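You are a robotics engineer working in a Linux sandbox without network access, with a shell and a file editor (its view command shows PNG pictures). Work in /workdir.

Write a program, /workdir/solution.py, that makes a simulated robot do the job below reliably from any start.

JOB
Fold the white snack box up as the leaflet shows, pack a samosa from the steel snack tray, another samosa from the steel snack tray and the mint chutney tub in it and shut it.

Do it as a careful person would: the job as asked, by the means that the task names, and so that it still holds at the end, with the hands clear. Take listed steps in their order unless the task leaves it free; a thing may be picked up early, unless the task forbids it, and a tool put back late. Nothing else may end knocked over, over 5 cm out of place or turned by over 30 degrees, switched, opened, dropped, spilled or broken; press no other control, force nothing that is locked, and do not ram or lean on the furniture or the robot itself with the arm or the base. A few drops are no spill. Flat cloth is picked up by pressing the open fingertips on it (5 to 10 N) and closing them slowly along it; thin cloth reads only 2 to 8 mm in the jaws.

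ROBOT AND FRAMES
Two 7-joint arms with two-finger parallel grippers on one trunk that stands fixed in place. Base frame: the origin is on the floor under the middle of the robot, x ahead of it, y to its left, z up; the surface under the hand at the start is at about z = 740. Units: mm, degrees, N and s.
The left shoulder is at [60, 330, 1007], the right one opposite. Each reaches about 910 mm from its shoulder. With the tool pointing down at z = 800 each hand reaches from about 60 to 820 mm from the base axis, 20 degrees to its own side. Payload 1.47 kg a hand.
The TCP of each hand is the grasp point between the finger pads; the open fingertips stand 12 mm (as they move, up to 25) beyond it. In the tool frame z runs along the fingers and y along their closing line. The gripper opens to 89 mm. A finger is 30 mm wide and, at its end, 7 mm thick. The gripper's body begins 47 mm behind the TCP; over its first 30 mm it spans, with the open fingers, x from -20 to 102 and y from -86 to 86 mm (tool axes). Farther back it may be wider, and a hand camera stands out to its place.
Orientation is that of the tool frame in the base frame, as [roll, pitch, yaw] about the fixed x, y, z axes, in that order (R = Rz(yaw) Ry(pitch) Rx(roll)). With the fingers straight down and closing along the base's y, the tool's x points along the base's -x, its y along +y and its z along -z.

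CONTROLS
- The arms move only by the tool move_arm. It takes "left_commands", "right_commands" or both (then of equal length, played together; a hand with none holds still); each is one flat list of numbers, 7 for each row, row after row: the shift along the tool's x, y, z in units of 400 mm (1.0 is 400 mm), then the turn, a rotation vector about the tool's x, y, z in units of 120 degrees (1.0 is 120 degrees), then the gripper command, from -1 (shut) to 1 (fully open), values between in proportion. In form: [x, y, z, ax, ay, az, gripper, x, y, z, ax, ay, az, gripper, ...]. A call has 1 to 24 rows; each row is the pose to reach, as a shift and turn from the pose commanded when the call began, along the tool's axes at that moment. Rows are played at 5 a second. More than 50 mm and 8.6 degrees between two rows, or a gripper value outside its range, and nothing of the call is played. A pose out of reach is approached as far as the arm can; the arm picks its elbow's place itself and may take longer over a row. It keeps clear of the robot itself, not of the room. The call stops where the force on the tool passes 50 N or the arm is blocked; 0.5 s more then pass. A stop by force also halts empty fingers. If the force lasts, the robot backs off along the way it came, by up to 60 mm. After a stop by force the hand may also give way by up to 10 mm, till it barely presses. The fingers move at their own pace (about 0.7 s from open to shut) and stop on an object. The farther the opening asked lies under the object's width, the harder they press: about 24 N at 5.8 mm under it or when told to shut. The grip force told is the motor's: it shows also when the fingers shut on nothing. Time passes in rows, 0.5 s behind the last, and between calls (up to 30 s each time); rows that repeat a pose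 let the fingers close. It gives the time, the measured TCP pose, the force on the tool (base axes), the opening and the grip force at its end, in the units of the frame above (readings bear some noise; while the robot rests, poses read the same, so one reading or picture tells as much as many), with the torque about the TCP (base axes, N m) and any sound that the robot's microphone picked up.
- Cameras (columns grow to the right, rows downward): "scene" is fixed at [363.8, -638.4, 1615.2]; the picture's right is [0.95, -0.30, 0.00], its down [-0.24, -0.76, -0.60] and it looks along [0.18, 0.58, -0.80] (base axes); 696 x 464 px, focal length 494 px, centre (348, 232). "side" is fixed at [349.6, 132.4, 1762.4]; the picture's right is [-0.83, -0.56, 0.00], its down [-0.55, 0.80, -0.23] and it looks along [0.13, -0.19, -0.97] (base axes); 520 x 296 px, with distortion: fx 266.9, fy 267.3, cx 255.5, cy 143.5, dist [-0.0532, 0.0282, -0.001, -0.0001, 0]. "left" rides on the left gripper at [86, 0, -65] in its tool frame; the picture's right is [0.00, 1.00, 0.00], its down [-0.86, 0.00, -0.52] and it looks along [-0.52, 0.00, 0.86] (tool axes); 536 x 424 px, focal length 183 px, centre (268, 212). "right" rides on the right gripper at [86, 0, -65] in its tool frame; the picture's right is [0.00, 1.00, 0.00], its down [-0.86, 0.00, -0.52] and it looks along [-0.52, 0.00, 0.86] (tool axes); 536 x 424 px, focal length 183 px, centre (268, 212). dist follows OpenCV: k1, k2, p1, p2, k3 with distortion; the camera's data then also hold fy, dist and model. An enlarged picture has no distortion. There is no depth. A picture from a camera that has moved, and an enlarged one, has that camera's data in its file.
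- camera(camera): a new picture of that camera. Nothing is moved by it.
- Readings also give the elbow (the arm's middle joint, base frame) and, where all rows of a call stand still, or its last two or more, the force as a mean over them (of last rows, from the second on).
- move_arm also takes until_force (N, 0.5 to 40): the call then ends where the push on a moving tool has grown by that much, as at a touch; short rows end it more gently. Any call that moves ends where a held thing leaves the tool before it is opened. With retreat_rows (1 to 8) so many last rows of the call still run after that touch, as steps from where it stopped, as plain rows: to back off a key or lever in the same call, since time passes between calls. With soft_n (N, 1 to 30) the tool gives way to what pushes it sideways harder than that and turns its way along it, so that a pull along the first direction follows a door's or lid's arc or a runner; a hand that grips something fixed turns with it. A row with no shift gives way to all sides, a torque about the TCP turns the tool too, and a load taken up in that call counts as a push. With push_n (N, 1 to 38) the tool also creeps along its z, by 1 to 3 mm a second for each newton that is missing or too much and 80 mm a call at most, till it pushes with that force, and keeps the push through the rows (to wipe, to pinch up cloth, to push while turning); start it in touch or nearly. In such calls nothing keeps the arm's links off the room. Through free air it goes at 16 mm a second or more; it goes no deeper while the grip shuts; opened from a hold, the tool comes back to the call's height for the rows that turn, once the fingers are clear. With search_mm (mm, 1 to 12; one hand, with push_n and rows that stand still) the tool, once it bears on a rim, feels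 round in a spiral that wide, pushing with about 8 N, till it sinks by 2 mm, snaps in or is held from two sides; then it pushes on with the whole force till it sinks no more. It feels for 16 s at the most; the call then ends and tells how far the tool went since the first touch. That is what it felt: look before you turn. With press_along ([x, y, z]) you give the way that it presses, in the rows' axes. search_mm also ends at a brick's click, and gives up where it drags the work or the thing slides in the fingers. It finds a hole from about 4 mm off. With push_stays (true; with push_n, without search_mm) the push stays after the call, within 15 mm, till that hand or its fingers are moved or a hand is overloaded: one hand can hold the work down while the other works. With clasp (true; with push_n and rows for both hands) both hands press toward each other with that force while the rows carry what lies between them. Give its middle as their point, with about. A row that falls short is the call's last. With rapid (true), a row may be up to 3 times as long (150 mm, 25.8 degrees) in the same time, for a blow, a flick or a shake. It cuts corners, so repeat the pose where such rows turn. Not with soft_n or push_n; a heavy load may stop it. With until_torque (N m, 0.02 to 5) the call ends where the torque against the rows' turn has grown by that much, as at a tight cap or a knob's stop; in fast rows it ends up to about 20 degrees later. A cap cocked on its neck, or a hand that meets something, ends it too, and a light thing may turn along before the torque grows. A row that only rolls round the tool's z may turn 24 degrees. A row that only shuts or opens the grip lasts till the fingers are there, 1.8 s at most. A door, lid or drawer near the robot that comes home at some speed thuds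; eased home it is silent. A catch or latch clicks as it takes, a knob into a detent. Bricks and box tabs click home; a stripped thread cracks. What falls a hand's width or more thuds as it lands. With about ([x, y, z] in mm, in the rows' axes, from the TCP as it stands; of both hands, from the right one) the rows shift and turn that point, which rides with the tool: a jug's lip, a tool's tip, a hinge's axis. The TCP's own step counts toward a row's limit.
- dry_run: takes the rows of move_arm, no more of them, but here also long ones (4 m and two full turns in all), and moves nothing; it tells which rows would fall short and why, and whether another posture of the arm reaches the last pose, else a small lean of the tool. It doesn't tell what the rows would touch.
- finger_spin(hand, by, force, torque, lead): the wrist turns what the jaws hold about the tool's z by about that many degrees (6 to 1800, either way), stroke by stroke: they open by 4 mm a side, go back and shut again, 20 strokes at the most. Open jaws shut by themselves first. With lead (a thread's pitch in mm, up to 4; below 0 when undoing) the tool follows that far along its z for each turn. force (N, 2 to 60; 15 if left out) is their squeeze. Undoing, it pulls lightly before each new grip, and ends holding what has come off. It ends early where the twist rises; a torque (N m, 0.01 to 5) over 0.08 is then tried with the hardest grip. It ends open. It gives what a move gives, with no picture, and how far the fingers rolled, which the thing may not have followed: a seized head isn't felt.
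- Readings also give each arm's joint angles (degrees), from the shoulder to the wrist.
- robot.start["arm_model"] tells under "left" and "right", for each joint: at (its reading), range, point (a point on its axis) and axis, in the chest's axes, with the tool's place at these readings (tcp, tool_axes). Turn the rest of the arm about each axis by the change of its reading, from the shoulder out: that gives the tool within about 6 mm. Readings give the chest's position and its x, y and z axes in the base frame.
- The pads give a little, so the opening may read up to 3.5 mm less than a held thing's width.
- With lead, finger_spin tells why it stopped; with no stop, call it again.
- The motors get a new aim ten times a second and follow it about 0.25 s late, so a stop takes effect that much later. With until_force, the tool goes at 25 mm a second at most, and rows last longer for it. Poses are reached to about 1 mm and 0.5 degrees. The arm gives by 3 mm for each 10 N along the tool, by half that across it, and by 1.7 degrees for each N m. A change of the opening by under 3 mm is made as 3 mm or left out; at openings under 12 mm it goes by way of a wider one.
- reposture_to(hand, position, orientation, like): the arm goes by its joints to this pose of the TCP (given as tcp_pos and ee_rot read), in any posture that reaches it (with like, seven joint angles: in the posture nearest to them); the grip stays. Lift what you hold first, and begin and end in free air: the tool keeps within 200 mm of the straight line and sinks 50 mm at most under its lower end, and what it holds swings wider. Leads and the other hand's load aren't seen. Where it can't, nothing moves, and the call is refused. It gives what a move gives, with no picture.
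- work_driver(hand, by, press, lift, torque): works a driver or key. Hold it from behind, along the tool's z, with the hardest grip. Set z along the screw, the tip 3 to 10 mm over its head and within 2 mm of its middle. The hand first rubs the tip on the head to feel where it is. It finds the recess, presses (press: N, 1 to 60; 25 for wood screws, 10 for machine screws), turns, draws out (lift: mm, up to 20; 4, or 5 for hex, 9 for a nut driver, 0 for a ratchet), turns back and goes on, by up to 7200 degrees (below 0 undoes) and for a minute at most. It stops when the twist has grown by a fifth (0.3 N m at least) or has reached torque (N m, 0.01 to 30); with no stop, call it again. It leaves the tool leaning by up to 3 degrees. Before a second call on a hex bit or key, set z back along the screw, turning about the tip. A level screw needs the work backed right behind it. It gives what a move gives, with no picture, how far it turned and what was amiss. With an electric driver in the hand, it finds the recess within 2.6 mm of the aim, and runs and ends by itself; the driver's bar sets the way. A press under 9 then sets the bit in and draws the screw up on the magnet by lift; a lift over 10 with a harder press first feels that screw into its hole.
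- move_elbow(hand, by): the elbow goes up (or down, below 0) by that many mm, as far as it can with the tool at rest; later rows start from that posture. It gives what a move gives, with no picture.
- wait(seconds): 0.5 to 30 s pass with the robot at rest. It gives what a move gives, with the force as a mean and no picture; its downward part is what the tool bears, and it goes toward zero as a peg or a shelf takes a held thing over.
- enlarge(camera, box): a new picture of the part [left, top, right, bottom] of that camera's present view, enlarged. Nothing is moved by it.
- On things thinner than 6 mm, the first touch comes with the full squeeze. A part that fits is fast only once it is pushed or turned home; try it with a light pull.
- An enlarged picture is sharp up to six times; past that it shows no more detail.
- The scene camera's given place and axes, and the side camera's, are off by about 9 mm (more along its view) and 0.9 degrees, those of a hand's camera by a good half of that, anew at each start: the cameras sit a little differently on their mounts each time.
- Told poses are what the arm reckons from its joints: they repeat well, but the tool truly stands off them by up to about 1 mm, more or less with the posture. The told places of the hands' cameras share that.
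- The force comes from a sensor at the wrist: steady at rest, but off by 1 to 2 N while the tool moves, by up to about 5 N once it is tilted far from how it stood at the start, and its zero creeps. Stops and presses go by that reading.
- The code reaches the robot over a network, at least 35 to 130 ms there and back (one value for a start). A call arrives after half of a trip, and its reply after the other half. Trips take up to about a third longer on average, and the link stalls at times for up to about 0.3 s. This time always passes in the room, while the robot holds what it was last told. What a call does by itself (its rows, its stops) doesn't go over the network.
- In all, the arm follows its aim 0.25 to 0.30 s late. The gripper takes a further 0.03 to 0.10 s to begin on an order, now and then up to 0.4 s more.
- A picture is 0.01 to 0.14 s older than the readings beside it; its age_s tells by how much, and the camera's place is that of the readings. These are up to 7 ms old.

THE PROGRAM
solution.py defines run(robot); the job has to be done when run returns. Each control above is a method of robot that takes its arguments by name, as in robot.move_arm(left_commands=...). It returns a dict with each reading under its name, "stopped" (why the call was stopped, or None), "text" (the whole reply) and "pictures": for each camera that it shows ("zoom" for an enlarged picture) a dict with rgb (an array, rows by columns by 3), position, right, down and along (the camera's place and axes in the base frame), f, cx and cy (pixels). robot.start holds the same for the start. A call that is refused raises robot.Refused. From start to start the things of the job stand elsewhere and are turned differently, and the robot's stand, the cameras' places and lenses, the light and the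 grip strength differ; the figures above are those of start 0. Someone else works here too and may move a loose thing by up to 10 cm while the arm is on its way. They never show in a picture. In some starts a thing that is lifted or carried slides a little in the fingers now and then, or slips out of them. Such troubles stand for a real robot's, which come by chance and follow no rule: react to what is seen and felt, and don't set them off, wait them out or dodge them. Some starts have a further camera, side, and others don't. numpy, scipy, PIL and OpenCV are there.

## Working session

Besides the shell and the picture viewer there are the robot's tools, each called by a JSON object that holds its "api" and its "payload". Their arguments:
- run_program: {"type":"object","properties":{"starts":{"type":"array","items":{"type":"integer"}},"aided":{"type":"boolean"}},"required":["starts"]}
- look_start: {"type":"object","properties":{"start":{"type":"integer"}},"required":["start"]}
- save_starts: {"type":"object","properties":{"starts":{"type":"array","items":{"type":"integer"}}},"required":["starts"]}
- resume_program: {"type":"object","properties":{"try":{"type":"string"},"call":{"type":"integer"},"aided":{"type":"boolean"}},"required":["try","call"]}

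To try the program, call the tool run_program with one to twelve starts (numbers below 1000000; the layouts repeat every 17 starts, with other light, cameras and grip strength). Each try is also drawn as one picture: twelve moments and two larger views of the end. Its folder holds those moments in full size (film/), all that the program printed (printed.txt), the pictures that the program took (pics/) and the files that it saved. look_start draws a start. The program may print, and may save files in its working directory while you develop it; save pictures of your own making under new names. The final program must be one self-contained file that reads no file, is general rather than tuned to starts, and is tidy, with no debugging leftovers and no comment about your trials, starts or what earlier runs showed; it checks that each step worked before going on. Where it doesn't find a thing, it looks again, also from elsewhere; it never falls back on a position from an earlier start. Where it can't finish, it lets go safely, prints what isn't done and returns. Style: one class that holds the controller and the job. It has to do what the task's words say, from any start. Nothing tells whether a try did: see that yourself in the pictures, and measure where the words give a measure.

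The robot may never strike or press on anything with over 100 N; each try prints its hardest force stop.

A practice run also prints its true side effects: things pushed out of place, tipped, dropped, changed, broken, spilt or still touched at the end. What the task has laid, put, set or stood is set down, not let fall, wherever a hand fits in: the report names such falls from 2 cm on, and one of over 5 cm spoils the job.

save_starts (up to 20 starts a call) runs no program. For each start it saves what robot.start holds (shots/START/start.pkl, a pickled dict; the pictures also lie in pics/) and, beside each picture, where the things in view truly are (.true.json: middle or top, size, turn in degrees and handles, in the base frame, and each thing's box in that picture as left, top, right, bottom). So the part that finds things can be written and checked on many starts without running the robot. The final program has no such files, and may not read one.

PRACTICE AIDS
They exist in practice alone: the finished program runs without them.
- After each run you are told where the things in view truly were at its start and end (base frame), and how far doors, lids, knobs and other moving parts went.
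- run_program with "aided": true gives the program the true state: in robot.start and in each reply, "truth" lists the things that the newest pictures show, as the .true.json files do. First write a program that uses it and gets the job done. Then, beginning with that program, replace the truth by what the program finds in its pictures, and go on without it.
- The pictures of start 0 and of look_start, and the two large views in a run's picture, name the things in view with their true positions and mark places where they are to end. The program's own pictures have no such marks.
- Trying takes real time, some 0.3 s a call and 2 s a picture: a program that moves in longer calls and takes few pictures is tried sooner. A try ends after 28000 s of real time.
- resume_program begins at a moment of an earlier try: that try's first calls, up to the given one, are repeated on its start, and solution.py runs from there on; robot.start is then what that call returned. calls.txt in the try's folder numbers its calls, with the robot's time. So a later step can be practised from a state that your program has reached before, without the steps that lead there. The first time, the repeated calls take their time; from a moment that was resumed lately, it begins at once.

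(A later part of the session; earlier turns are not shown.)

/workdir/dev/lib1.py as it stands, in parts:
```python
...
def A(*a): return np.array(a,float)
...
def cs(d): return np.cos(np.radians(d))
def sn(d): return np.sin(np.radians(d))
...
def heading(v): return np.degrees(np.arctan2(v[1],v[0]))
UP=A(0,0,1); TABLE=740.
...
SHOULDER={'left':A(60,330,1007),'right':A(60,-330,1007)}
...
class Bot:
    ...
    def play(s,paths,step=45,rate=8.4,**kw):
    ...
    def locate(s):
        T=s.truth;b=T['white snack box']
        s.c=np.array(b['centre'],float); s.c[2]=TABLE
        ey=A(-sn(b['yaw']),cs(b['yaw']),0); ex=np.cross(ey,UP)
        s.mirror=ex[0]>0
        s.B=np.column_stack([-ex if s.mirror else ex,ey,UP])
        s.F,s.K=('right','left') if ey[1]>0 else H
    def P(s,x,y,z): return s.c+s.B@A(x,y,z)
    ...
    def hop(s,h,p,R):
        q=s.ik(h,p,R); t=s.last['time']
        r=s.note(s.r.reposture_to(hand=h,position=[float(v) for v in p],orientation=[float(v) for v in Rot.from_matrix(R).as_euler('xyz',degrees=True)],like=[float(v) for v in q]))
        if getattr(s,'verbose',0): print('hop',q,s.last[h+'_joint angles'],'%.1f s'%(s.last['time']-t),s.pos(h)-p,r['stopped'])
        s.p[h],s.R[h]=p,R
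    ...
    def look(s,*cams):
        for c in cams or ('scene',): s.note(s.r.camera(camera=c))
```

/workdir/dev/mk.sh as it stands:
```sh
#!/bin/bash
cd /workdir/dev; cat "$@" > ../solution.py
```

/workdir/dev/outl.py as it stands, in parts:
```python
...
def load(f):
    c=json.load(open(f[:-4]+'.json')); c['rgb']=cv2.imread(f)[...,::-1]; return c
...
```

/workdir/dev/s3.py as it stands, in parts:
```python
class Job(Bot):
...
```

```bash
cd /workdir; cat dev/e6.py; cut -c1-210 runs/014_start6/printed.txt | head -40; grep -n -A22 "def drag" dev/e4.py
```

```text
def run(robot):
    b=Bot(robot); b.boxframe()
    yaw=np.degrees(np.arctan2(b.B[1,0],b.B[0,0]))%360-180
    b.play({'right':spin(b,'right',0,yaw-180,b.W(0,220,200))})
    b.play({'left':spin(b,'left',0,yaw+270,b.W(0,-100,200))})
    b.play({'left':[(b.W(-40,-60,60),None,-1),(b.W(-40,-60,30),)],'right':[(b.W(-40,220,60),None,-1),(b.W(-40,220,30),)]})
    b.play({'left':[(None,)]*6,'right':[(None,)]*6},push_n=8); b.show('press')
    for k in range(5):
        b.boxframe()
        dl=A(441+0-b.W(0,-60,0)[0],0,0); dr=A(441-b.W(0,220,0)[0],0,0)
        if max(abs(dl[0]),abs(dr[0]))<3: break
        b.play({'left':[(b.p['left']+dl*1.1,)],'right':[(b.p['right']+dr*1.1,)]},push_n=8,step=10); b.show('dragged'); b.angles(cam=None)
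    b.play({h:[(b.p[h]+A(0,0,80),)] for h in H}); b.boxframe()
    for h in H: b.sync(h)
    R0=rz(np.degrees(np.arctan2(b.B[1,0],b.B[0,0]))+90)@DOWN; w=60
    h='left'
    R=R0
    sy=np.sign(R[:,1]@b.B[:,0])
    def tip(x,y,z): return (b.W(x,y,z)-R@off,R,-1 if w==0 else w/44.5-1)
    def where(): return b.B.T@(b.pos(h)+b.rot(h)@off-b.c)
    off=A(0,sy*w/2,tipz(w))
    b.play({h:[tip(165,-50,60)]})
    b.go('right',b.W(-60,70,60),g=-1); b.go('right',b.W(-60,70,30))
    b.play({'right':[(None,None,None)]*6},push_n=20,push_stays=True); b.show('hold')
    b.boxframe()
    def ang(): return b.truth['right side']['now']
    def rep(tag):
        F=b.B.T@(np.array(b.last.get(h+'_mean force',b.last[h+'_force']))-f0); p=where()
        t=b.truth['white snack box']
        print(tag,p,'F',F,'M %.0f'%(-(p[0]-96)*F[2]+p[2]*F[0]),'ang',ang(),'tilt',t['tilt'],t['centre'])
    R=rax(b.B[:,1],10)@R0
    b.play({h:[tip(160,-50,60),tip(160,-50,-6)]}); b.angles(cam='left')
    b.note(robot.wait(seconds=1)); f0=b.force(h)
    b.play({h:[tip(147,-50,-6)]},step=3); rep('in')
    for a in (5,10,15,20,25,30):
        b.play({h:[tip(96+51*np.cos(np.radians(a)),-50,-6+56*np.sin(np.radians(a)))]*3},step=3); rep(a)
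    b.play({h:[tip(130,-50,20)]*3},step=3); rep('push')
    b.play({h:[tip(160,-50,20)]},step=5); b.sync(h); rep('released')
    R=R0
    def at(a,r=40): return tip(96+r*np.cos(np.radians(a)),-50,1+r*np.sin(np.radians(a)))
    b.play({h:[tip(160,-50,6)]},step=5); b.boxframe()
    b.note(robot.wait(seconds=1)); f0=b.force(h)
    for top in (70,90,110,130,150,170):
        b.play({h:[tip(155,-50,6),tip(140,-50,10)]},step=8)
        for a in np.arange(30,top+1,20):
            b.play({h:[at(a-10),at(a),at(a),at(a)]},step=5)
            if a>=top-40: rep(a)
        b.play({h:[at(a) for a in np.linspace(top,20,10)]+[tip(155,-50,10)]},step=8); rep('back')
        b.note(robot.wait(seconds=5)); rep('5s')
        if ang()<3: return
    b.note(robot.wait(seconds=30)); rep('30s')
press t 17.2 | l p[629.4 -17.9 765.4] F[-2.2  1.3  8.4] w0.0 | r p[ 658.  -297.3  765.9] F[-1.8  0.5  7.6] w0.0
dragged t 21.8 | l p[467.3 -18.1 765.8] F[2.9 0.5 7. ] w0.0 | r p[ 466.7 -296.2  765.9] F[ 2.9 -0.3  7.9] w0.0
 ANG  [483.0, -82.0, 741.0] -177.0 0
dragged t 23.7 | l p[424.7 -18.1 765.7] F[3.1 0.6 7.9] w0.0 | r p[ 405.6 -295.9  766. ] F[ 2.5 -0.1  6.6] w0.0
 ANG  [451.0, -84.0, 741.0] -179.0 0
dragged t 24.7 | l p[414.1 -17.8 765.6] F[2.  1.  7.3] w0.0 | r p[ 390.  -295.6  766.1] F[ 2.6 -0.3  7.2] w0.0
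 ANG  [443.0, -84.0, 741.0] -180.0 0
dragged t 25.5 | l p[413.3 -18.2 765.7] F[2.6 0.9 8.5] w0.0 | r p[ 386.5 -295.9  765.9] F[3.  1.1 6.8] w0.0
 ANG  [442.0, -85.0, 741.0] 180.0 0
SHORT left 5.0 mm 0.3 deg [101.9, 27.7, -61.1, 119.8, 31.7, 50.4, 118.2] []
SHORT right 6.7 mm 0.4 deg [30.1, -17.5, -25.3, 156.3, -11.5, 40.1, 8.6] []
hold t 33.4 | l p[306.  -35.1 822.7] F[0.2 0.  0.2] w60.1 | r p[ 504.5 -153.8  765.6] F[-6.1 -2.2 19.8] w0.0
 ANG LLW:0 [444.0, -84.0, 741.0] 180.0 0
in [148.9 -50.1  -4.9] F [ 3.  -0.3  0.2] M -25 ang 0.0 tilt 0 [445.0, -84.0, 741.0]
5 [148.1 -50.1  -0.1] F [ 1.7 -1.  -0.7] M 34 ang 4.6 tilt 0 [445.0, -84.0, 741.0]
10 [147.  -50.1   5.2] F [ 2.3 -0.8 -1.1] M 66 ang 9.9 tilt 0 [446.0, -83.0, 741.0]
15 [145.9 -50.    9.1] F [ 2.5 -0.7 -1.4] M 93 ang 14.1 tilt 0 [446.0, -83.0, 741.0]
20 [144.4 -50.1  14.5] F [ 2.1 -0.6 -1.2] M 89 ang 19.2 tilt 0 [446.0, -83.0, 741.0]
25 [143.  -50.3  18.5] F [ 3.  -1.2 -1. ] M 101 ang 22.4 tilt 0 [447.0, -83.0, 741.0]
30 [140.8 -50.2  23.4] F [ 2.8 -1.4 -0.6] M 93 ang 27.9 tilt 0 [447.0, -83.0, 741.0]
push [133.2 -48.7  22.2] F [ 6.8 -1.1  2. ] M 76 ang 34.1 tilt 0 [449.0, -83.0, 741.0]
released [160.4 -49.6  21.2] F [ 0.1 -0.2  0.1] M -4 ang 12.9 tilt 0 [449.0, -83.0, 741.0]
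30 [136.9 -50.9  21.5] F [11.6 -3.8  5. ] M 45 ang 31.3 tilt 0 [454.0, -83.0, 741.0]
50 [123.5 -49.7  32.1] F [ 3.8 -0.5  1.8] M 72 ang 53.4 tilt 0 [454.0, -83.0, 741.0]
70 [110.  -50.5  38.8] F [1.9 0.4 0.9] M 62 ang 69.9 tilt 0 [454.0, -83.0, 741.0]
back [154.5 -50.1  10.4] F [-0.4  0.1  0.3] M -22 ang 33.9 tilt 0 [454.0, -83.0, 741.0]
5s [154.6 -50.3  10. ] F [-0.3 -0.2  0.1] M -9 ang 33.9 tilt 0 [454.0, -82.0, 741.0]
50 [121.3 -50.   32.2] F [ 0.8 -0.7 -0.3] M 34 ang 57.8 tilt 0 [454.0, -82.0, 741.0]
70 [109.8 -50.   38.6] F [ 1.6 -0.7  0.6] M 52 ang 70.7 tilt 0 [454.0, -82.0, 741.0]
90 [ 95.7 -50.1  41.4] F [1.2 0.1 0.3] M 49 ang 85.5 tilt 0 [454.0, -82.0, 741.0]
back [154.7 -50.2  10.5] F [-0.3  0.1  0.2] M -15 ang 42.3 tilt 0 [454.0, -82.0, 741.0]
5s [154.7 -50.3  10.4] F [-0.4  0.   0.1] M -8 ang 42.2 tilt 0 [454.0, -82.0, 741.0]
70 [109.5 -50.1  38.8] F [0.8 0.1 0.2] M 29 ang 71.4 tilt 0 [453.0, -82.0, 741.0]
90 [ 96.3 -50.   40.9] F [ 0.9 -0.5  0.1] M 37 ang 85.3 tilt 0 [453.0, -82.0, 741.0]
110 [ 82.2 -49.9  39. ] F [1.3 0.8 0.8] M 62 ang 103.6 tilt 0 [453.0, -82.0, 741.0]
back [154.7 -49.8  10. ] F [-0.2 -0.   0.5] M -31 ang 51.9 tilt 0 [453.0, -82.0, 741.0]
5s [154.6 -50.    9.9] F [-0.2 -0.   0.2] M -17 ang 51.9 tilt 0 [453.0, -82.0, 741.0]
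90 [ 96.  -49.4  41.1] F [ 0.7 -0.2  0.1] M 29 ang 85.7 tilt 0 [453.0, -82.0, 741.0]
110 [ 82.5 -50.   39.2] F [1.7 0.4 0.6] M 73 ang 103.2 tilt 0 [453.0, -82.0, 741.0]
130 [ 70.2 -49.8  32.2] F [ 1.4 -0.3  0.9] M 71 ang 123.4 tilt 0 [453.0, -82.0, 741.0]
```

```bash
cd /workdir/dev; cat > e25.py <<'E'
def frame(head,nod=0):
    x=A(cs(head),sn(head),0); z=-UP
    x,z=x*cs(nod)+z*sn(nod),z*cs(nod)-x*sn(nod)
    return np.column_stack([x,np.cross(z,x),z])
def run(robot):
    b=Job(robot); F,K=b.F,b.K
    for h,y in (('left',200),('right',-250)):
        b.hop(h,A(400,y,1060),frame(0,-31))
    b.look('left','right'); b.locate()
    pts={F:b.P(0,-120,190),K:b.P(0,180,190)}
    for h in H:
        v=pts[h]-SHOULDER[h]; d=np.linalg.norm(v[:2])
        if d>690: pts[h][:2]-=v[:2]/d*(d-690)
    rad={h:heading(pts[h]-SHOULDER[h]) for h in H}
    for tw in (0,90,-90):
        b.play({h:[(pts[h],frame(rad[h]+tw/2),89),(pts[h],frame(rad[h]+tw),89)] if tw>=0 else [(pts[h],frame(rad[h]),89),(pts[h],frame(rad[h]+tw),89)] for h in H}); b.look('left','right')
    print(b.last['time'],b.last['left_joint angles'],b.last['right_joint angles'])
    print({k:(v['centre'],v.get('yaw')) for k,v in b.truth.items() if k in ('snack box leaflet','steel snack tray')})
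E
sh mk.sh lib1.py s3.py s4.py e25.py
```

```text
(no output)
```

{"api": "run_program", "payload": {"starts": [0,5,6,7], "aided": true}}

```text
start 0: the program ran to its end; ended at 19 s after 13 calls; force stops 0; side effects: none; picture: runs/066_start0/film.png
truly, at the start (base frame, mm): white snack box middle [499.0, -129.0, 741.0], turned -158.0 degrees; samosa middle [565.0, 157.0, 756.0], turned 92.0 degrees; white snack box inside top [499.0, -130.0, 742.0], turned -158.0 degrees; samosa middle [617.0, 91.0, 756.0], turned 42.0 degrees; mint chutney tub middle [520.0, 233.0, 757.0], turned 34.0 degrees; white snack box right side middle [384.0, -175.0, 741.0], turned to 0.0 degrees (shut 90.0, open 0.0); white snack box right back ear middle [424.0, -274.0, 741.0], turned to -0.0 degrees (shut 90.0, open 0.0); white snack box back wall middle [539.0, -229.0, 741.0], turned to -0.0 degrees (shut 90.0, open 0.0); white snack box right front ear middle [345.0, -76.0, 741.0], turned to 0.0 degrees (shut 90.0, open 0.0); white snack box front wall middle [459.0, -29.0, 741.0], turned to 0.0 degrees (shut 90.0, open 0.0); white snack box wall top middle [448.0, -1.0, 741.0], turned to 0.0 degrees (shut 90.0, open 0.0); white snack box inner wall middle [437.0, 27.0, 741.0], turned to 0.0 degrees (shut 90.0, open 0.0); white snack box left side middle [614.0, -83.0, 741.0], turned to -0.2 degrees (shut 90.0, open 0.0); white snack box right lid wing middle [473.0, -372.0, 741.0], turned to 0.0 degrees (shut 90.0, open 0.0); white snack box lid middle [577.0, -326.0, 741.0], turned to -0.0 degrees (shut 90.0, open 0.0); steel snack tray middle [571.0, 159.0, 747.0], turned 34.0 degrees
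truly, at the end (base frame, mm): white snack box middle [499.0, -129.0, 741.0], turned -158.0 degrees; samosa middle [565.0, 157.0, 756.0], turned 92.0 degrees; white snack box inside top [499.0, -130.0, 742.0], turned -158.0 degrees; samosa middle [617.0, 91.0, 756.0], turned 42.0 degrees; mint chutney tub middle [520.0, 233.0, 757.0], turned 34.0 degrees; white snack box front wall middle [459.0, -29.0, 741.0], turned to 0.0 degrees (shut 90.0, open 0.0); white snack box wall top middle [448.0, -1.0, 741.0], turned to 0.0 degrees (shut 90.0, open 0.0); white snack box lid middle [577.0, -326.0, 741.0], turned to -0.0 degrees (shut 90.0, open 0.0); white snack box inner wall middle [437.0, 27.0, 741.0], turned to 0.0 degrees (shut 90.0, open 0.0); white snack box back wall middle [539.0, -229.0, 741.0], turned to -0.0 degrees (shut 90.0, open 0.0); white snack box left lid wing middle [685.0, -287.0, 741.0], turned to 0.0 degrees (shut 90.0, open 0.0); white snack box right lid wing middle [473.0, -372.0, 741.0], turned to 0.0 degrees (shut 90.0, open 0.0); white snack box left front ear middle [574.0, 16.0, 741.0], turned to -0.0 degrees (shut 90.0, open 0.0); white snack box right front ear middle [345.0, -76.0, 741.0], turned to 0.0 degrees (shut 90.0, open 0.0); white snack box lid flap middle [615.0, -419.0, 741.0], turned to 0.0 degrees (shut 90.0, open 0.0); white snack box left back ear middle [653.0, -182.0, 741.0], turned to 0.0 degrees (shut 90.0, open 0.0)
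truly, parts that move: white snack box right side turns from 90 (shut) to 0 (open) degrees: 0 at the start, 0 to 0 on the way, 0 at the end; white snack box right back ear turns from 90 (shut) to 0 (open) degrees: -0 at the start, -0 to -0 on the way, -0 at the end; white snack box back wall turns from 90 (shut) to 0 (open) degrees: -0 at the start, -0 to -0 on the way, -0 at the end; white snack box right front ear turns from 90 (shut) to 0 (open) degrees: 0 at the start, 0 to 0 on the way, 0 at the end; white snack box front wall turns from 90 (shut) to 0 (open) degrees: 0 at the start, 0 to 0 on the way, 0 at the end; white snack box wall top turns from 90 (shut) to 0 (open) degrees: 0 at the start, 0 to 0 on the way, 0 at the end; white snack box inner wall turns from 90 (shut) to 0 (open) degrees: 0 at the start, 0 to 0 on the way, 0 at the end; white snack box left side turns from 90 (shut) to 0 (open) degrees: -0.2 at the start, -0.2 to -0.2 on the way, -0.2 at the end
19.2 [34.6, 12.5, 7.5, 107.8, -2.1, 59.9, -88.7] [26.0, 9.8, -23.4, 112.2, 4.5, 58.7, 87.0]
{'steel snack tray': ([571.0, 159.0, 747.0], 34.0)}

start 5: the program ran to its end; ended at 20 s after 13 calls; force stops 0; side effects: none; picture: runs/066_start5/film.png
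truly, at the start (base frame, mm): white snack box middle [509.0, -240.0, 741.0], turned -20.0 degrees; samosa middle [543.0, 192.0, 754.0], turned -46.0 degrees; white snack box inside top [509.0, -238.0, 742.0], turned -20.0 degrees; samosa middle [461.0, 208.0, 754.0], turned -96.0 degrees; mint chutney tub middle [627.0, 165.0, 756.0], turned -104.0 degrees; white snack box left back ear middle [429.0, -97.0, 741.0], turned to 0.0 degrees (shut 90.0, open 0.0); white snack box left side middle [392.0, -197.0, 741.0], turned to 0.0 degrees (shut 90.0, open 0.0); white snack box back wall middle [545.0, -138.0, 741.0], turned to -0.0 degrees (shut 90.0, open 0.0); steel snack tray middle [540.0, 187.0, 746.0], turned -104.0 degrees; white snack box left lid wing middle [475.0, 2.0, 741.0], turned to 0.0 degrees (shut 90.0, open 0.0); white snack box left front ear middle [356.0, -297.0, 741.0], turned to -0.0 degrees (shut 90.0, open 0.0); white snack box lid middle [581.0, -41.0, 741.0], turned to 0.0 degrees (shut 90.0, open 0.0); white snack box front wall middle [472.0, -341.0, 741.0], turned to -0.0 degrees (shut 90.0, open 0.0); white snack box wall top middle [461.0, -369.0, 741.0], turned to 0.0 degrees (shut 90.0, open 0.0); white snack box right back ear middle [661.0, -182.0, 741.0], turned to 0.0 degrees (shut 90.0, open 0.0); white snack box right side middle [625.0, -282.0, 741.0], turned to -0.0 degrees (shut 90.0, open 0.0)
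truly, at the end (base frame, mm): white snack box middle [509.0, -240.0, 741.0], turned -20.0 degrees; samosa middle [543.0, 192.0, 754.0], turned -46.0 degrees; white snack box inside top [509.0, -238.0, 742.0], turned -20.0 degrees; samosa middle [461.0, 208.0, 754.0], turned -96.0 degrees; mint chutney tub middle [627.0, 165.0, 756.0], turned -104.0 degrees; white snack box front wall middle [472.0, -341.0, 741.0], turned to -0.0 degrees (shut 90.0, open 0.0); white snack box wall top middle [461.0, -369.0, 741.0], turned to 0.0 degrees (shut 90.0, open 0.0); white snack box lid middle [581.0, -41.0, 741.0], turned to 0.0 degrees (shut 90.0, open 0.0); white snack box inner wall middle [451.0, -397.0, 741.0], turned to 0.0 degrees (shut 90.0, open 0.0); white snack box back wall middle [545.0, -138.0, 741.0], turned to -0.0 degrees (shut 90.0, open 0.0); white snack box right lid wing middle [690.0, -76.0, 741.0], turned to 0.0 degrees (shut 90.0, open 0.0); white snack box left lid wing middle [475.0, 2.0, 741.0], turned to 0.0 degrees (shut 90.0, open 0.0); white snack box right front ear middle [588.0, -382.0, 741.0], turned to -0.0 degrees (shut 90.0, open 0.0); white snack box left front ear middle [356.0, -297.0, 741.0], turned to -0.0 degrees (shut 90.0, open 0.0); white snack box lid flap middle [615.0, 53.0, 741.0], turned to -0.0 degrees (shut 90.0, open 0.0); white snack box right back ear middle [661.0, -182.0, 741.0], turned to 0.0 degrees (shut 90.0, open 0.0)
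truly, parts that move: white snack box left back ear turns from 90 (shut) to 0 (open) degrees: 0 at the start, 0 to 0 on the way, 0 at the end; white snack box left side turns from 90 (shut) to 0 (open) degrees: 0 at the start, 0 to 0 on the way, 0 at the end; white snack box back wall turns from 90 (shut) to 0 (open) degrees: -0 at the start, -0 to -0 on the way, -0 at the end; white snack box left lid wing turns from 90 (shut) to 0 (open) degrees: 0 at the start, 0 to 0 on the way, 0 at the end; white snack box left front ear turns from 90 (shut) to 0 (open) degrees: -0 at the start, -0 to -0 on the way, -0 at the end; white snack box lid turns from 90 (shut) to 0 (open) degrees: 0 at the start, 0 to 0 on the way, 0 at the end; white snack box front wall turns from 90 (shut) to 0 (open) degrees: -0 at the start, -0 to -0 on the way, -0 at the end; white snack box wall top turns from 90 (shut) to 0 (open) degrees: 0 at the start, 0 to 0 on the way, 0 at the end
20.1 [26.9, 39.6, 17.8, 68.4, -11.7, 73.7, -84.1] [5.6, -9.2, -8.4, 133.2, -1.9, 55.9, 91.4]
{'steel snack tray': ([540.0, 187.0, 746.0], -104.0)}

start 6: the program ran to its end; ended at 19 s after 13 calls; force stops 0; side effects: none; picture: runs/066_start6/film.png
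truly, at the start (base frame, mm): white snack box middle [595.0, -82.0, 741.0], turned -174.0 degrees; samosa middle [689.0, 252.0, 754.0], turned -131.0 degrees; white snack box inside top [595.0, -83.0, 742.0], turned -174.0 degrees; samosa middle [748.0, 193.0, 754.0], turned -81.0 degrees; mint chutney tub middle [803.0, 123.0, 756.0], turned -139.0 degrees; white snack box right side middle [472.0, -94.0, 741.0], turned to -0.0 degrees (shut 90.0, open 0.0); white snack box inner wall middle [579.0, 85.0, 741.0], turned to -0.0 degrees (shut 90.0, open 0.0); white snack box right front ear middle [462.0, 12.0, 741.0], turned to -0.0 degrees (shut 90.0, open 0.0); white snack box right back ear middle [482.0, -200.0, 741.0], turned to 0.0 degrees (shut 90.0, open 0.0); white snack box wall top middle [582.0, 55.0, 741.0], turned to -0.0 degrees (shut 90.0, open 0.0); white snack box front wall middle [585.0, 25.0, 741.0], turned to -0.0 degrees (shut 90.0, open 0.0); white snack box back wall middle [606.0, -190.0, 741.0], turned to -0.0 degrees (shut 90.0, open 0.0); white snack box right lid wing middle [502.0, -308.0, 741.0], turned to 0.0 degrees (shut 90.0, open 0.0); steel snack tray middle [743.0, 190.0, 746.0], turned -139.0 degrees; roti cloth middle [606.0, 531.0, 753.0], its own corners [[530.0, 536.0, 741.0], [606.0, 578.0, 741.0], [732.0, 582.0, 741.0], [619.0, 480.0, 741.0]], 30% lying open; white snack box left front ear middle [708.0, 36.0, 741.0], turned to -0.0 degrees (shut 90.0, open 0.0)
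truly, at the end (base frame, mm): white snack box middle [595.0, -82.0, 741.0], turned -174.0 degrees; samosa middle [689.0, 252.0, 754.0], turned -131.0 degrees; white snack box inside top [595.0, -83.0, 742.0], turned -174.0 degrees; samosa middle [748.0, 193.0, 754.0], turned -81.0 degrees; mint chutney tub middle [803.0, 123.0, 756.0], turned -139.0 degrees; white snack box front wall middle [585.0, 25.0, 741.0], turned to -0.0 degrees (shut 90.0, open 0.0); white snack box wall top middle [582.0, 55.0, 741.0], turned to -0.0 degrees (shut 90.0, open 0.0); white snack box lid middle [616.0, -293.0, 741.0], turned to 0.0 degrees (shut 90.0, open 0.0); white snack box inner wall middle [579.0, 85.0, 741.0], turned to -0.0 degrees (shut 90.0, open 0.0); white snack box back wall middle [606.0, -190.0, 741.0], turned to -0.0 degrees (shut 90.0, open 0.0); white snack box left lid wing middle [730.0, -286.0, 741.0], turned to 0.0 degrees (shut 90.0, open 0.0); white snack box right lid wing middle [502.0, -308.0, 741.0], turned to 0.0 degrees (shut 90.0, open 0.0); white snack box right front ear middle [462.0, 12.0, 741.0], turned to -0.0 degrees (shut 90.0, open 0.0); white snack box left front ear middle [708.0, 36.0, 741.0], turned to -0.0 degrees (shut 90.0, open 0.0); white snack box lid flap middle [625.0, -392.0, 741.0], turned to -0.0 degrees (shut 90.0, open 0.0); white snack box left back ear middle [729.0, -176.0, 741.0], turned to 0.0 degrees (shut 90.0, open 0.0)
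truly, parts that move: white snack box right side turns from 90 (shut) to 0 (open) degrees: -0 at the start, -0 to -0 on the way, -0 at the end; white snack box inner wall turns from 90 (shut) to 0 (open) degrees: -0 at the start, -0 to -0 on the way, -0 at the end; white snack box right front ear turns from 90 (shut) to 0 (open) degrees: -0 at the start, -0 to -0 on the way, -0 at the end; white snack box right back ear turns from 90 (shut) to 0 (open) degrees: 0 at the start, 0 to 0 on the way, 0 at the end; white snack box wall top turns from 90 (shut) to 0 (open) degrees: -0 at the start, -0 to -0 on the way, -0 at the end; white snack box front wall turns from 90 (shut) to 0 (open) degrees: -0 at the start, -0 to -0 on the way, -0 at the end; white snack box back wall turns from 90 (shut) to 0 (open) degrees: -0 at the start, -0 to -0 on the way, -0 at the end; white snack box right lid wing turns from 90 (shut) to 0 (open) degrees: 0 at the start, 0 to 0 on the way, 0 at the end
19.0 [21.5, 27.0, 9.8, 87.3, -4.9, 66.2, -87.1] [27.9, 19.8, -23.9, 99.5, 8.9, 62.3, 84.4]
{'steel snack tray': ([743.0, 190.0, 746.0], -139.0)}

start 7: the program ran to its end; ended at 20 s after 13 calls; force stops 0; side effects: none; picture: runs/066_start7/film.png
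truly, at the start (base frame, mm): white snack box middle [461.0, -237.0, 741.0], turned 173.0 degrees; samosa middle [590.0, 116.0, 754.0], turned -46.0 degrees; white snack box inside top [461.0, -238.0, 742.0], turned 173.0 degrees; samosa middle [507.0, 131.0, 754.0], turned -96.0 degrees; mint chutney tub middle [674.0, 90.0, 756.0], turned -104.0 degrees; white snack box left side middle [584.0, -253.0, 741.0], turned to 0.0 degrees (shut 90.0, open 0.0); white snack box back wall middle [447.0, -343.0, 741.0], turned to -0.0 degrees (shut 90.0, open 0.0); white snack box left back ear middle [570.0, -358.0, 741.0], turned to 0.0 degrees (shut 90.0, open 0.0); white snack box front wall middle [475.0, -130.0, 741.0], turned to -0.0 degrees (shut 90.0, open 0.0); snack box leaflet middle [728.0, -227.0, 873.0], turned -103.0 degrees; white snack box left front ear middle [598.0, -147.0, 741.0], turned to -0.0 degrees (shut 90.0, open 0.0); white snack box wall top middle [479.0, -100.0, 741.0], turned to -0.0 degrees (shut 90.0, open 0.0); white snack box right side middle [338.0, -221.0, 741.0], turned to -0.0 degrees (shut 90.0, open 0.0); white snack box right back ear middle [324.0, -326.0, 741.0], turned to 0.0 degrees (shut 90.0, open 0.0); white snack box inner wall middle [483.0, -70.0, 741.0], turned to -0.0 degrees (shut 90.0, open 0.0); white snack box lid middle [433.0, -447.0, 741.0], turned to 0.0 degrees (shut 90.0, open 0.0)
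truly, at the end (base frame, mm): white snack box middle [461.0, -237.0, 741.0], turned 173.0 degrees; samosa middle [590.0, 116.0, 754.0], turned -46.0 degrees; white snack box inside top [461.0, -238.0, 742.0], turned 173.0 degrees; samosa middle [507.0, 131.0, 754.0], turned -96.0 degrees; mint chutney tub middle [674.0, 90.0, 756.0], turned -104.0 degrees; white snack box front wall middle [475.0, -130.0, 741.0], turned to -0.0 degrees (shut 90.0, open 0.0); white snack box wall top middle [479.0, -100.0, 741.0], turned to -0.0 degrees (shut 90.0, open 0.0); white snack box lid middle [433.0, -447.0, 741.0], turned to 0.0 degrees (shut 90.0, open 0.0); white snack box inner wall middle [483.0, -70.0, 741.0], turned to -0.0 degrees (shut 90.0, open 0.0); white snack box back wall middle [447.0, -343.0, 741.0], turned to -0.0 degrees (shut 90.0, open 0.0); white snack box left lid wing middle [546.0, -465.0, 741.0], turned to 0.0 degrees (shut 90.0, open 0.0); white snack box right lid wing middle [319.0, -436.0, 741.0], turned to 0.0 degrees (shut 90.0, open 0.0); white snack box right front ear middle [352.0, -115.0, 741.0], turned to -0.0 degrees (shut 90.0, open 0.0); white snack box left front ear middle [598.0, -147.0, 741.0], turned to -0.0 degrees (shut 90.0, open 0.0); white snack box lid flap middle [420.0, -546.0, 741.0], turned to -0.0 degrees (shut 90.0, open 0.0); white snack box left back ear middle [570.0, -358.0, 741.0], turned to 0.0 degrees (shut 90.0, open 0.0)
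truly, parts that move: white snack box left side turns from 90 (shut) to 0 (open) degrees: 0 at the start, 0 to 0 on the way, 0 at the end; white snack box back wall turns from 90 (shut) to 0 (open) degrees: -0 at the start, -0 to -0 on the way, -0 at the end; white snack box left back ear turns from 90 (shut) to 0 (open) degrees: 0 at the start, 0 to 0 on the way, 0 at the end; white snack box front wall turns from 90 (shut) to 0 (open) degrees: -0 at the start, -0 to -0 on the way, -0 at the end; white snack box left front ear turns from 90 (shut) to 0 (open) degrees: -0 at the start, -0 to -0 on the way, -0 at the end; white snack box wall top turns from 90 (shut) to 0 (open) degrees: -0 at the start, -0 to -0 on the way, -0 at the end; white snack box right side turns from 90 (shut) to 0 (open) degrees: -0 at the start, -0 to -0 on the way, -0 at the end; white snack box right back ear turns from 90 (shut) to 0 (open) degrees: 0 at the start, 0 to 0 on the way, 0 at the end
19.7 [30.8, 31.1, 21.8, 82.8, -11.9, 68.5, -83.0] [-1.1, -13.3, -11.2, 137.1, -3.1, 55.8, 92.5]
{'snack box leaflet': ([728.0, -227.0, 873.0], -103.0)}
```

```bash
cd /workdir; ls runs | tail -5; ls runs/$(ls runs | tail -1)/pics; nproc
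```

```text
065_start8
066_start0
066_start5
066_start6
066_start7
000_left.json
000_left.png
000_right.json
000_right.png
000_scene.json
000_scene.png
000_side.json
000_side.png
004_left.json
004_left.png
005_right.json
005_right.png
007_left.json
007_left.png
008_right.json
008_right.png
011_left.json
011_left.png
012_right.json
012_right.png
015_left.json
015_left.png
016_right.json
016_right.png
2
```

```bash
cd /workdir; cat runs/066_start7/pics/004_left.json; python3 -c "
import cv2,numpy as np
ims=[cv2.imread('runs/066_start7/pics/'+n+'.png') for n in ('004_left','005_right','007_left','008_right','011_left','012_right')]
cv2.imwrite('v/a.png',np.vstack([np.hstack(ims[0::2]),np.hstack(ims[1::2])]))"
```

```text
{"position": [440.4, 199.4, 1160.3], "right": [0.0007, -1.0, 0.0007], "down": [-1.0, -0.0007, 0.0003], "along": [-0.0003, -0.0007, -1.0], "f": 183.4, "cx": 268.0, "cy": 212.0, "age_s": 0.113}
```

View /workdir/v/a.png

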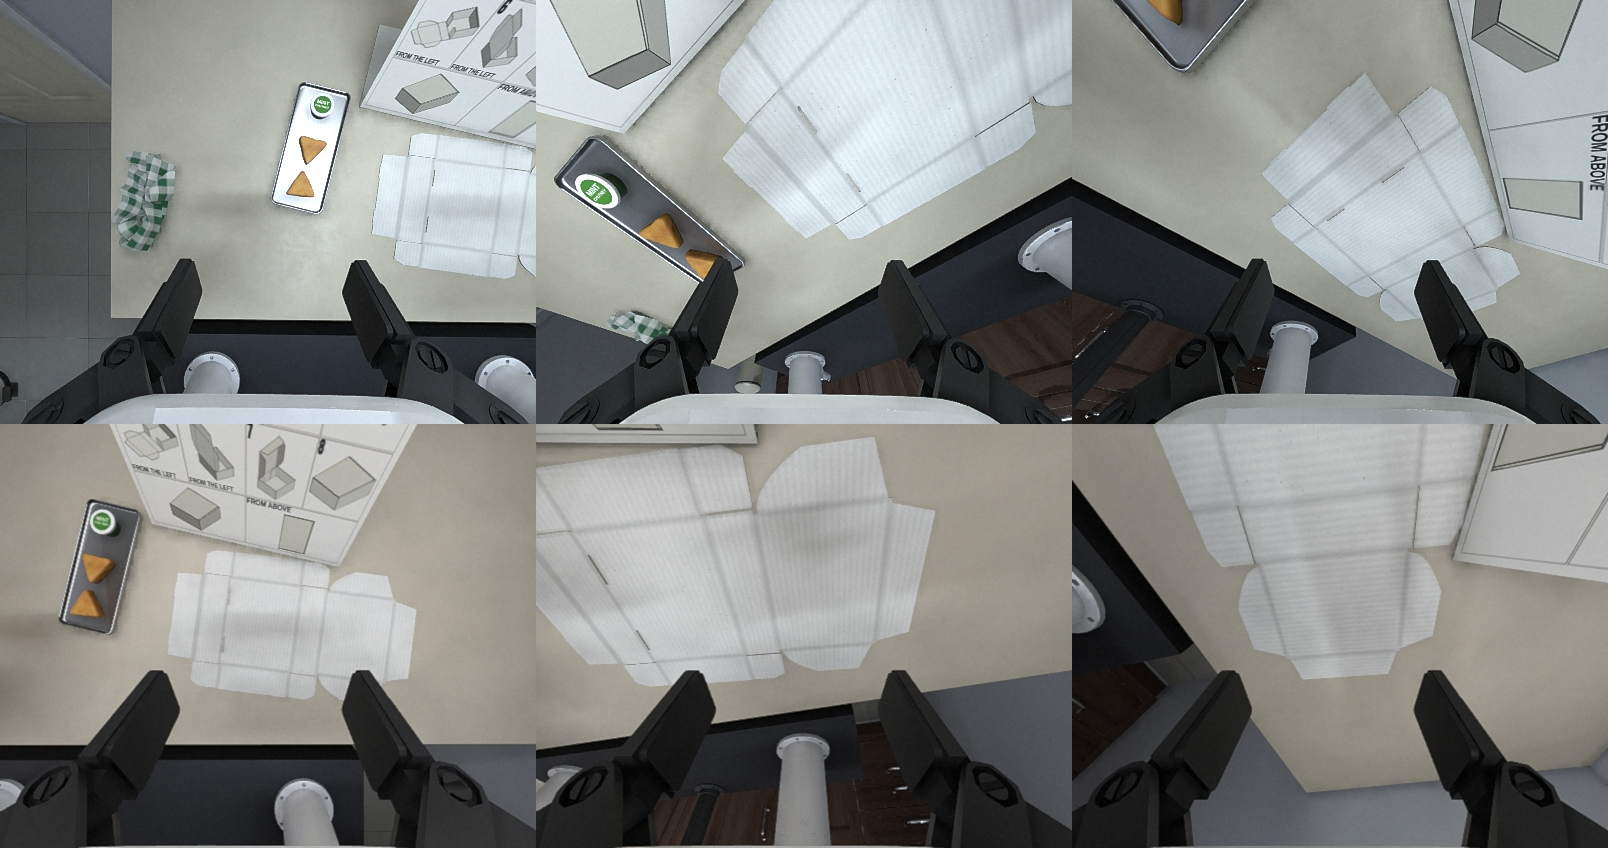

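```bash
cd /workdir; ls runs/046_start8/pics/*.png | xargs -n1 basename | tr '\n' ' '; echo; ls runs/063_start8/pics/*.png | xargs -n1 basename | tr '\n' ' '; python3 -c "
import cv2,numpy as np,glob
a=sorted(glob.glob('runs/046_start8/pics/*right.png'))[1:]+sorted(glob.glob('runs/046_start8/pics/*left.png'))[1:]
b=sorted(glob.glob('runs/063_start8/pics/*right.png'))
print(a,b)
L=[a[1],a[3],a[7]]+b[-7:-1]
ims=[cv2.imread(n) for n in L]
cv2.imwrite('v/a.png',np.vstack([np.hstack(ims[i:i+3]) for i in (0,3,6)]))
import json
T={}
for f in glob.glob('shots/*/pics/*.true.json'):
    for t in json.load(open(f))['things']: T[t['name']]=t
for k,t in T.items(): print(k,t.get('size'),[q for q in t if q not in ('name','centre','size','box')])
"
```

```text
000_left.png 000_right.png 000_scene.png 000_side.png 008_left.png 009_scene.png 026_right.png 045_right.png 057_right.png 058_scene.png 067_right.png 068_scene.png 073_scene.png 084_left.png 085_scene.png 093_left.png 094_scene.png 106_left.png 107_scene.png 125_left.png 126_right.png 127_scene.png 
201_right.png 203_right.png 204_scene.png 219_right.png 220_left.png 221_scene.png 230_right.png 231_scene.png 234_right.png 235_scene.png 250_right.png 251_scene.png 259_right.png 260_scene.png 263_left.png 280_right.png 281_left.png 282_scene.png 284_scene.png ['runs/046_start8/pics/026_right.png', 'runs/046_start8/pics/045_right.png', 'runs/046_start8/pics/057_right.png', 'runs/046_start8/pics/067_right.png', 'runs/046_start8/pics/126_right.png', 'runs/046_start8/pics/008_left.png', 'runs/046_start8/pics/084_left.png', 'runs/046_start8/pics/093_left.png', 'runs/046_start8/pics/106_left.png', 'runs/046_start8/pics/125_left.png'] ['runs/063_start8/pics/201_right.png', 'runs/063_start8/pics/203_right.png', 'runs/063_start8/pics/219_right.png',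 'runs/063_start8/pics/230_right.png', 'runs/063_start8/pics/234_right.png', 'runs/063_start8/pics/250_right.png', 'runs/063_start8/pics/259_right.png', 'runs/063_start8/pics/280_right.png']
white snack box [192.0, 159.0, 2.0] ['yaw', 'tilt', 'foot_top_z']
samosa [63.0, 56.0, 21.0] ['yaw', 'tilt', 'foot_top_z']
white snack box inside [166.0, 126.0] ['top', 'yaw']
mint chutney tub [51.0, 51.0, 24.0] ['yaw', 'tilt', 'foot_top_z']
white snack box left side None ['moves', 'axis', 'pivot', 'now', 'shut_open']
white snack box left front ear None ['handles', 'moves', 'axis', 'pivot', 'now', 'shut_open']
white snack box front wall None ['moves', 'axis', 'pivot', 'now', 'shut_open']
white snack box wall top None ['moves', 'axis', 'pivot', 'now', 'shut_open']
white snack box inner wall None ['handles', 'moves', 'axis', 'pivot', 'now', 'shut_open']
steel snack tray [120.0, 280.0, 12.0] ['yaw', 'tilt', 'foot_top_z']
white snack box left back ear None ['handles', 'moves', 'axis', 'pivot', 'now', 'shut_open']
white snack box back wall None ['moves', 'axis', 'pivot', 'now', 'shut_open']
snack box leaflet [420.0, 193.0, 265.0] ['yaw', 'tilt', 'foot_top_z']
white snack box right side None ['moves', 'axis', 'pivot', 'now', 'shut_open']
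white snack box right front ear None ['handles', 'moves', 'axis', 'pivot', 'now', 'shut_open']
white snack box left lid wing None ['handles', 'moves', 'axis', 'pivot', 'now', 'shut_open']
white snack box lid None ['moves', 'axis', 'pivot', 'now', 'shut_open']
white snack box right back ear None ['handles', 'moves', 'axis', 'pivot', 'now', 'shut_open']
white snack box right lid wing None ['handles', 'moves', 'axis', 'pivot', 'now', 'shut_open']
roti cloth None ['corners', 'top_z', 'own_corners', 'lies_open']
```

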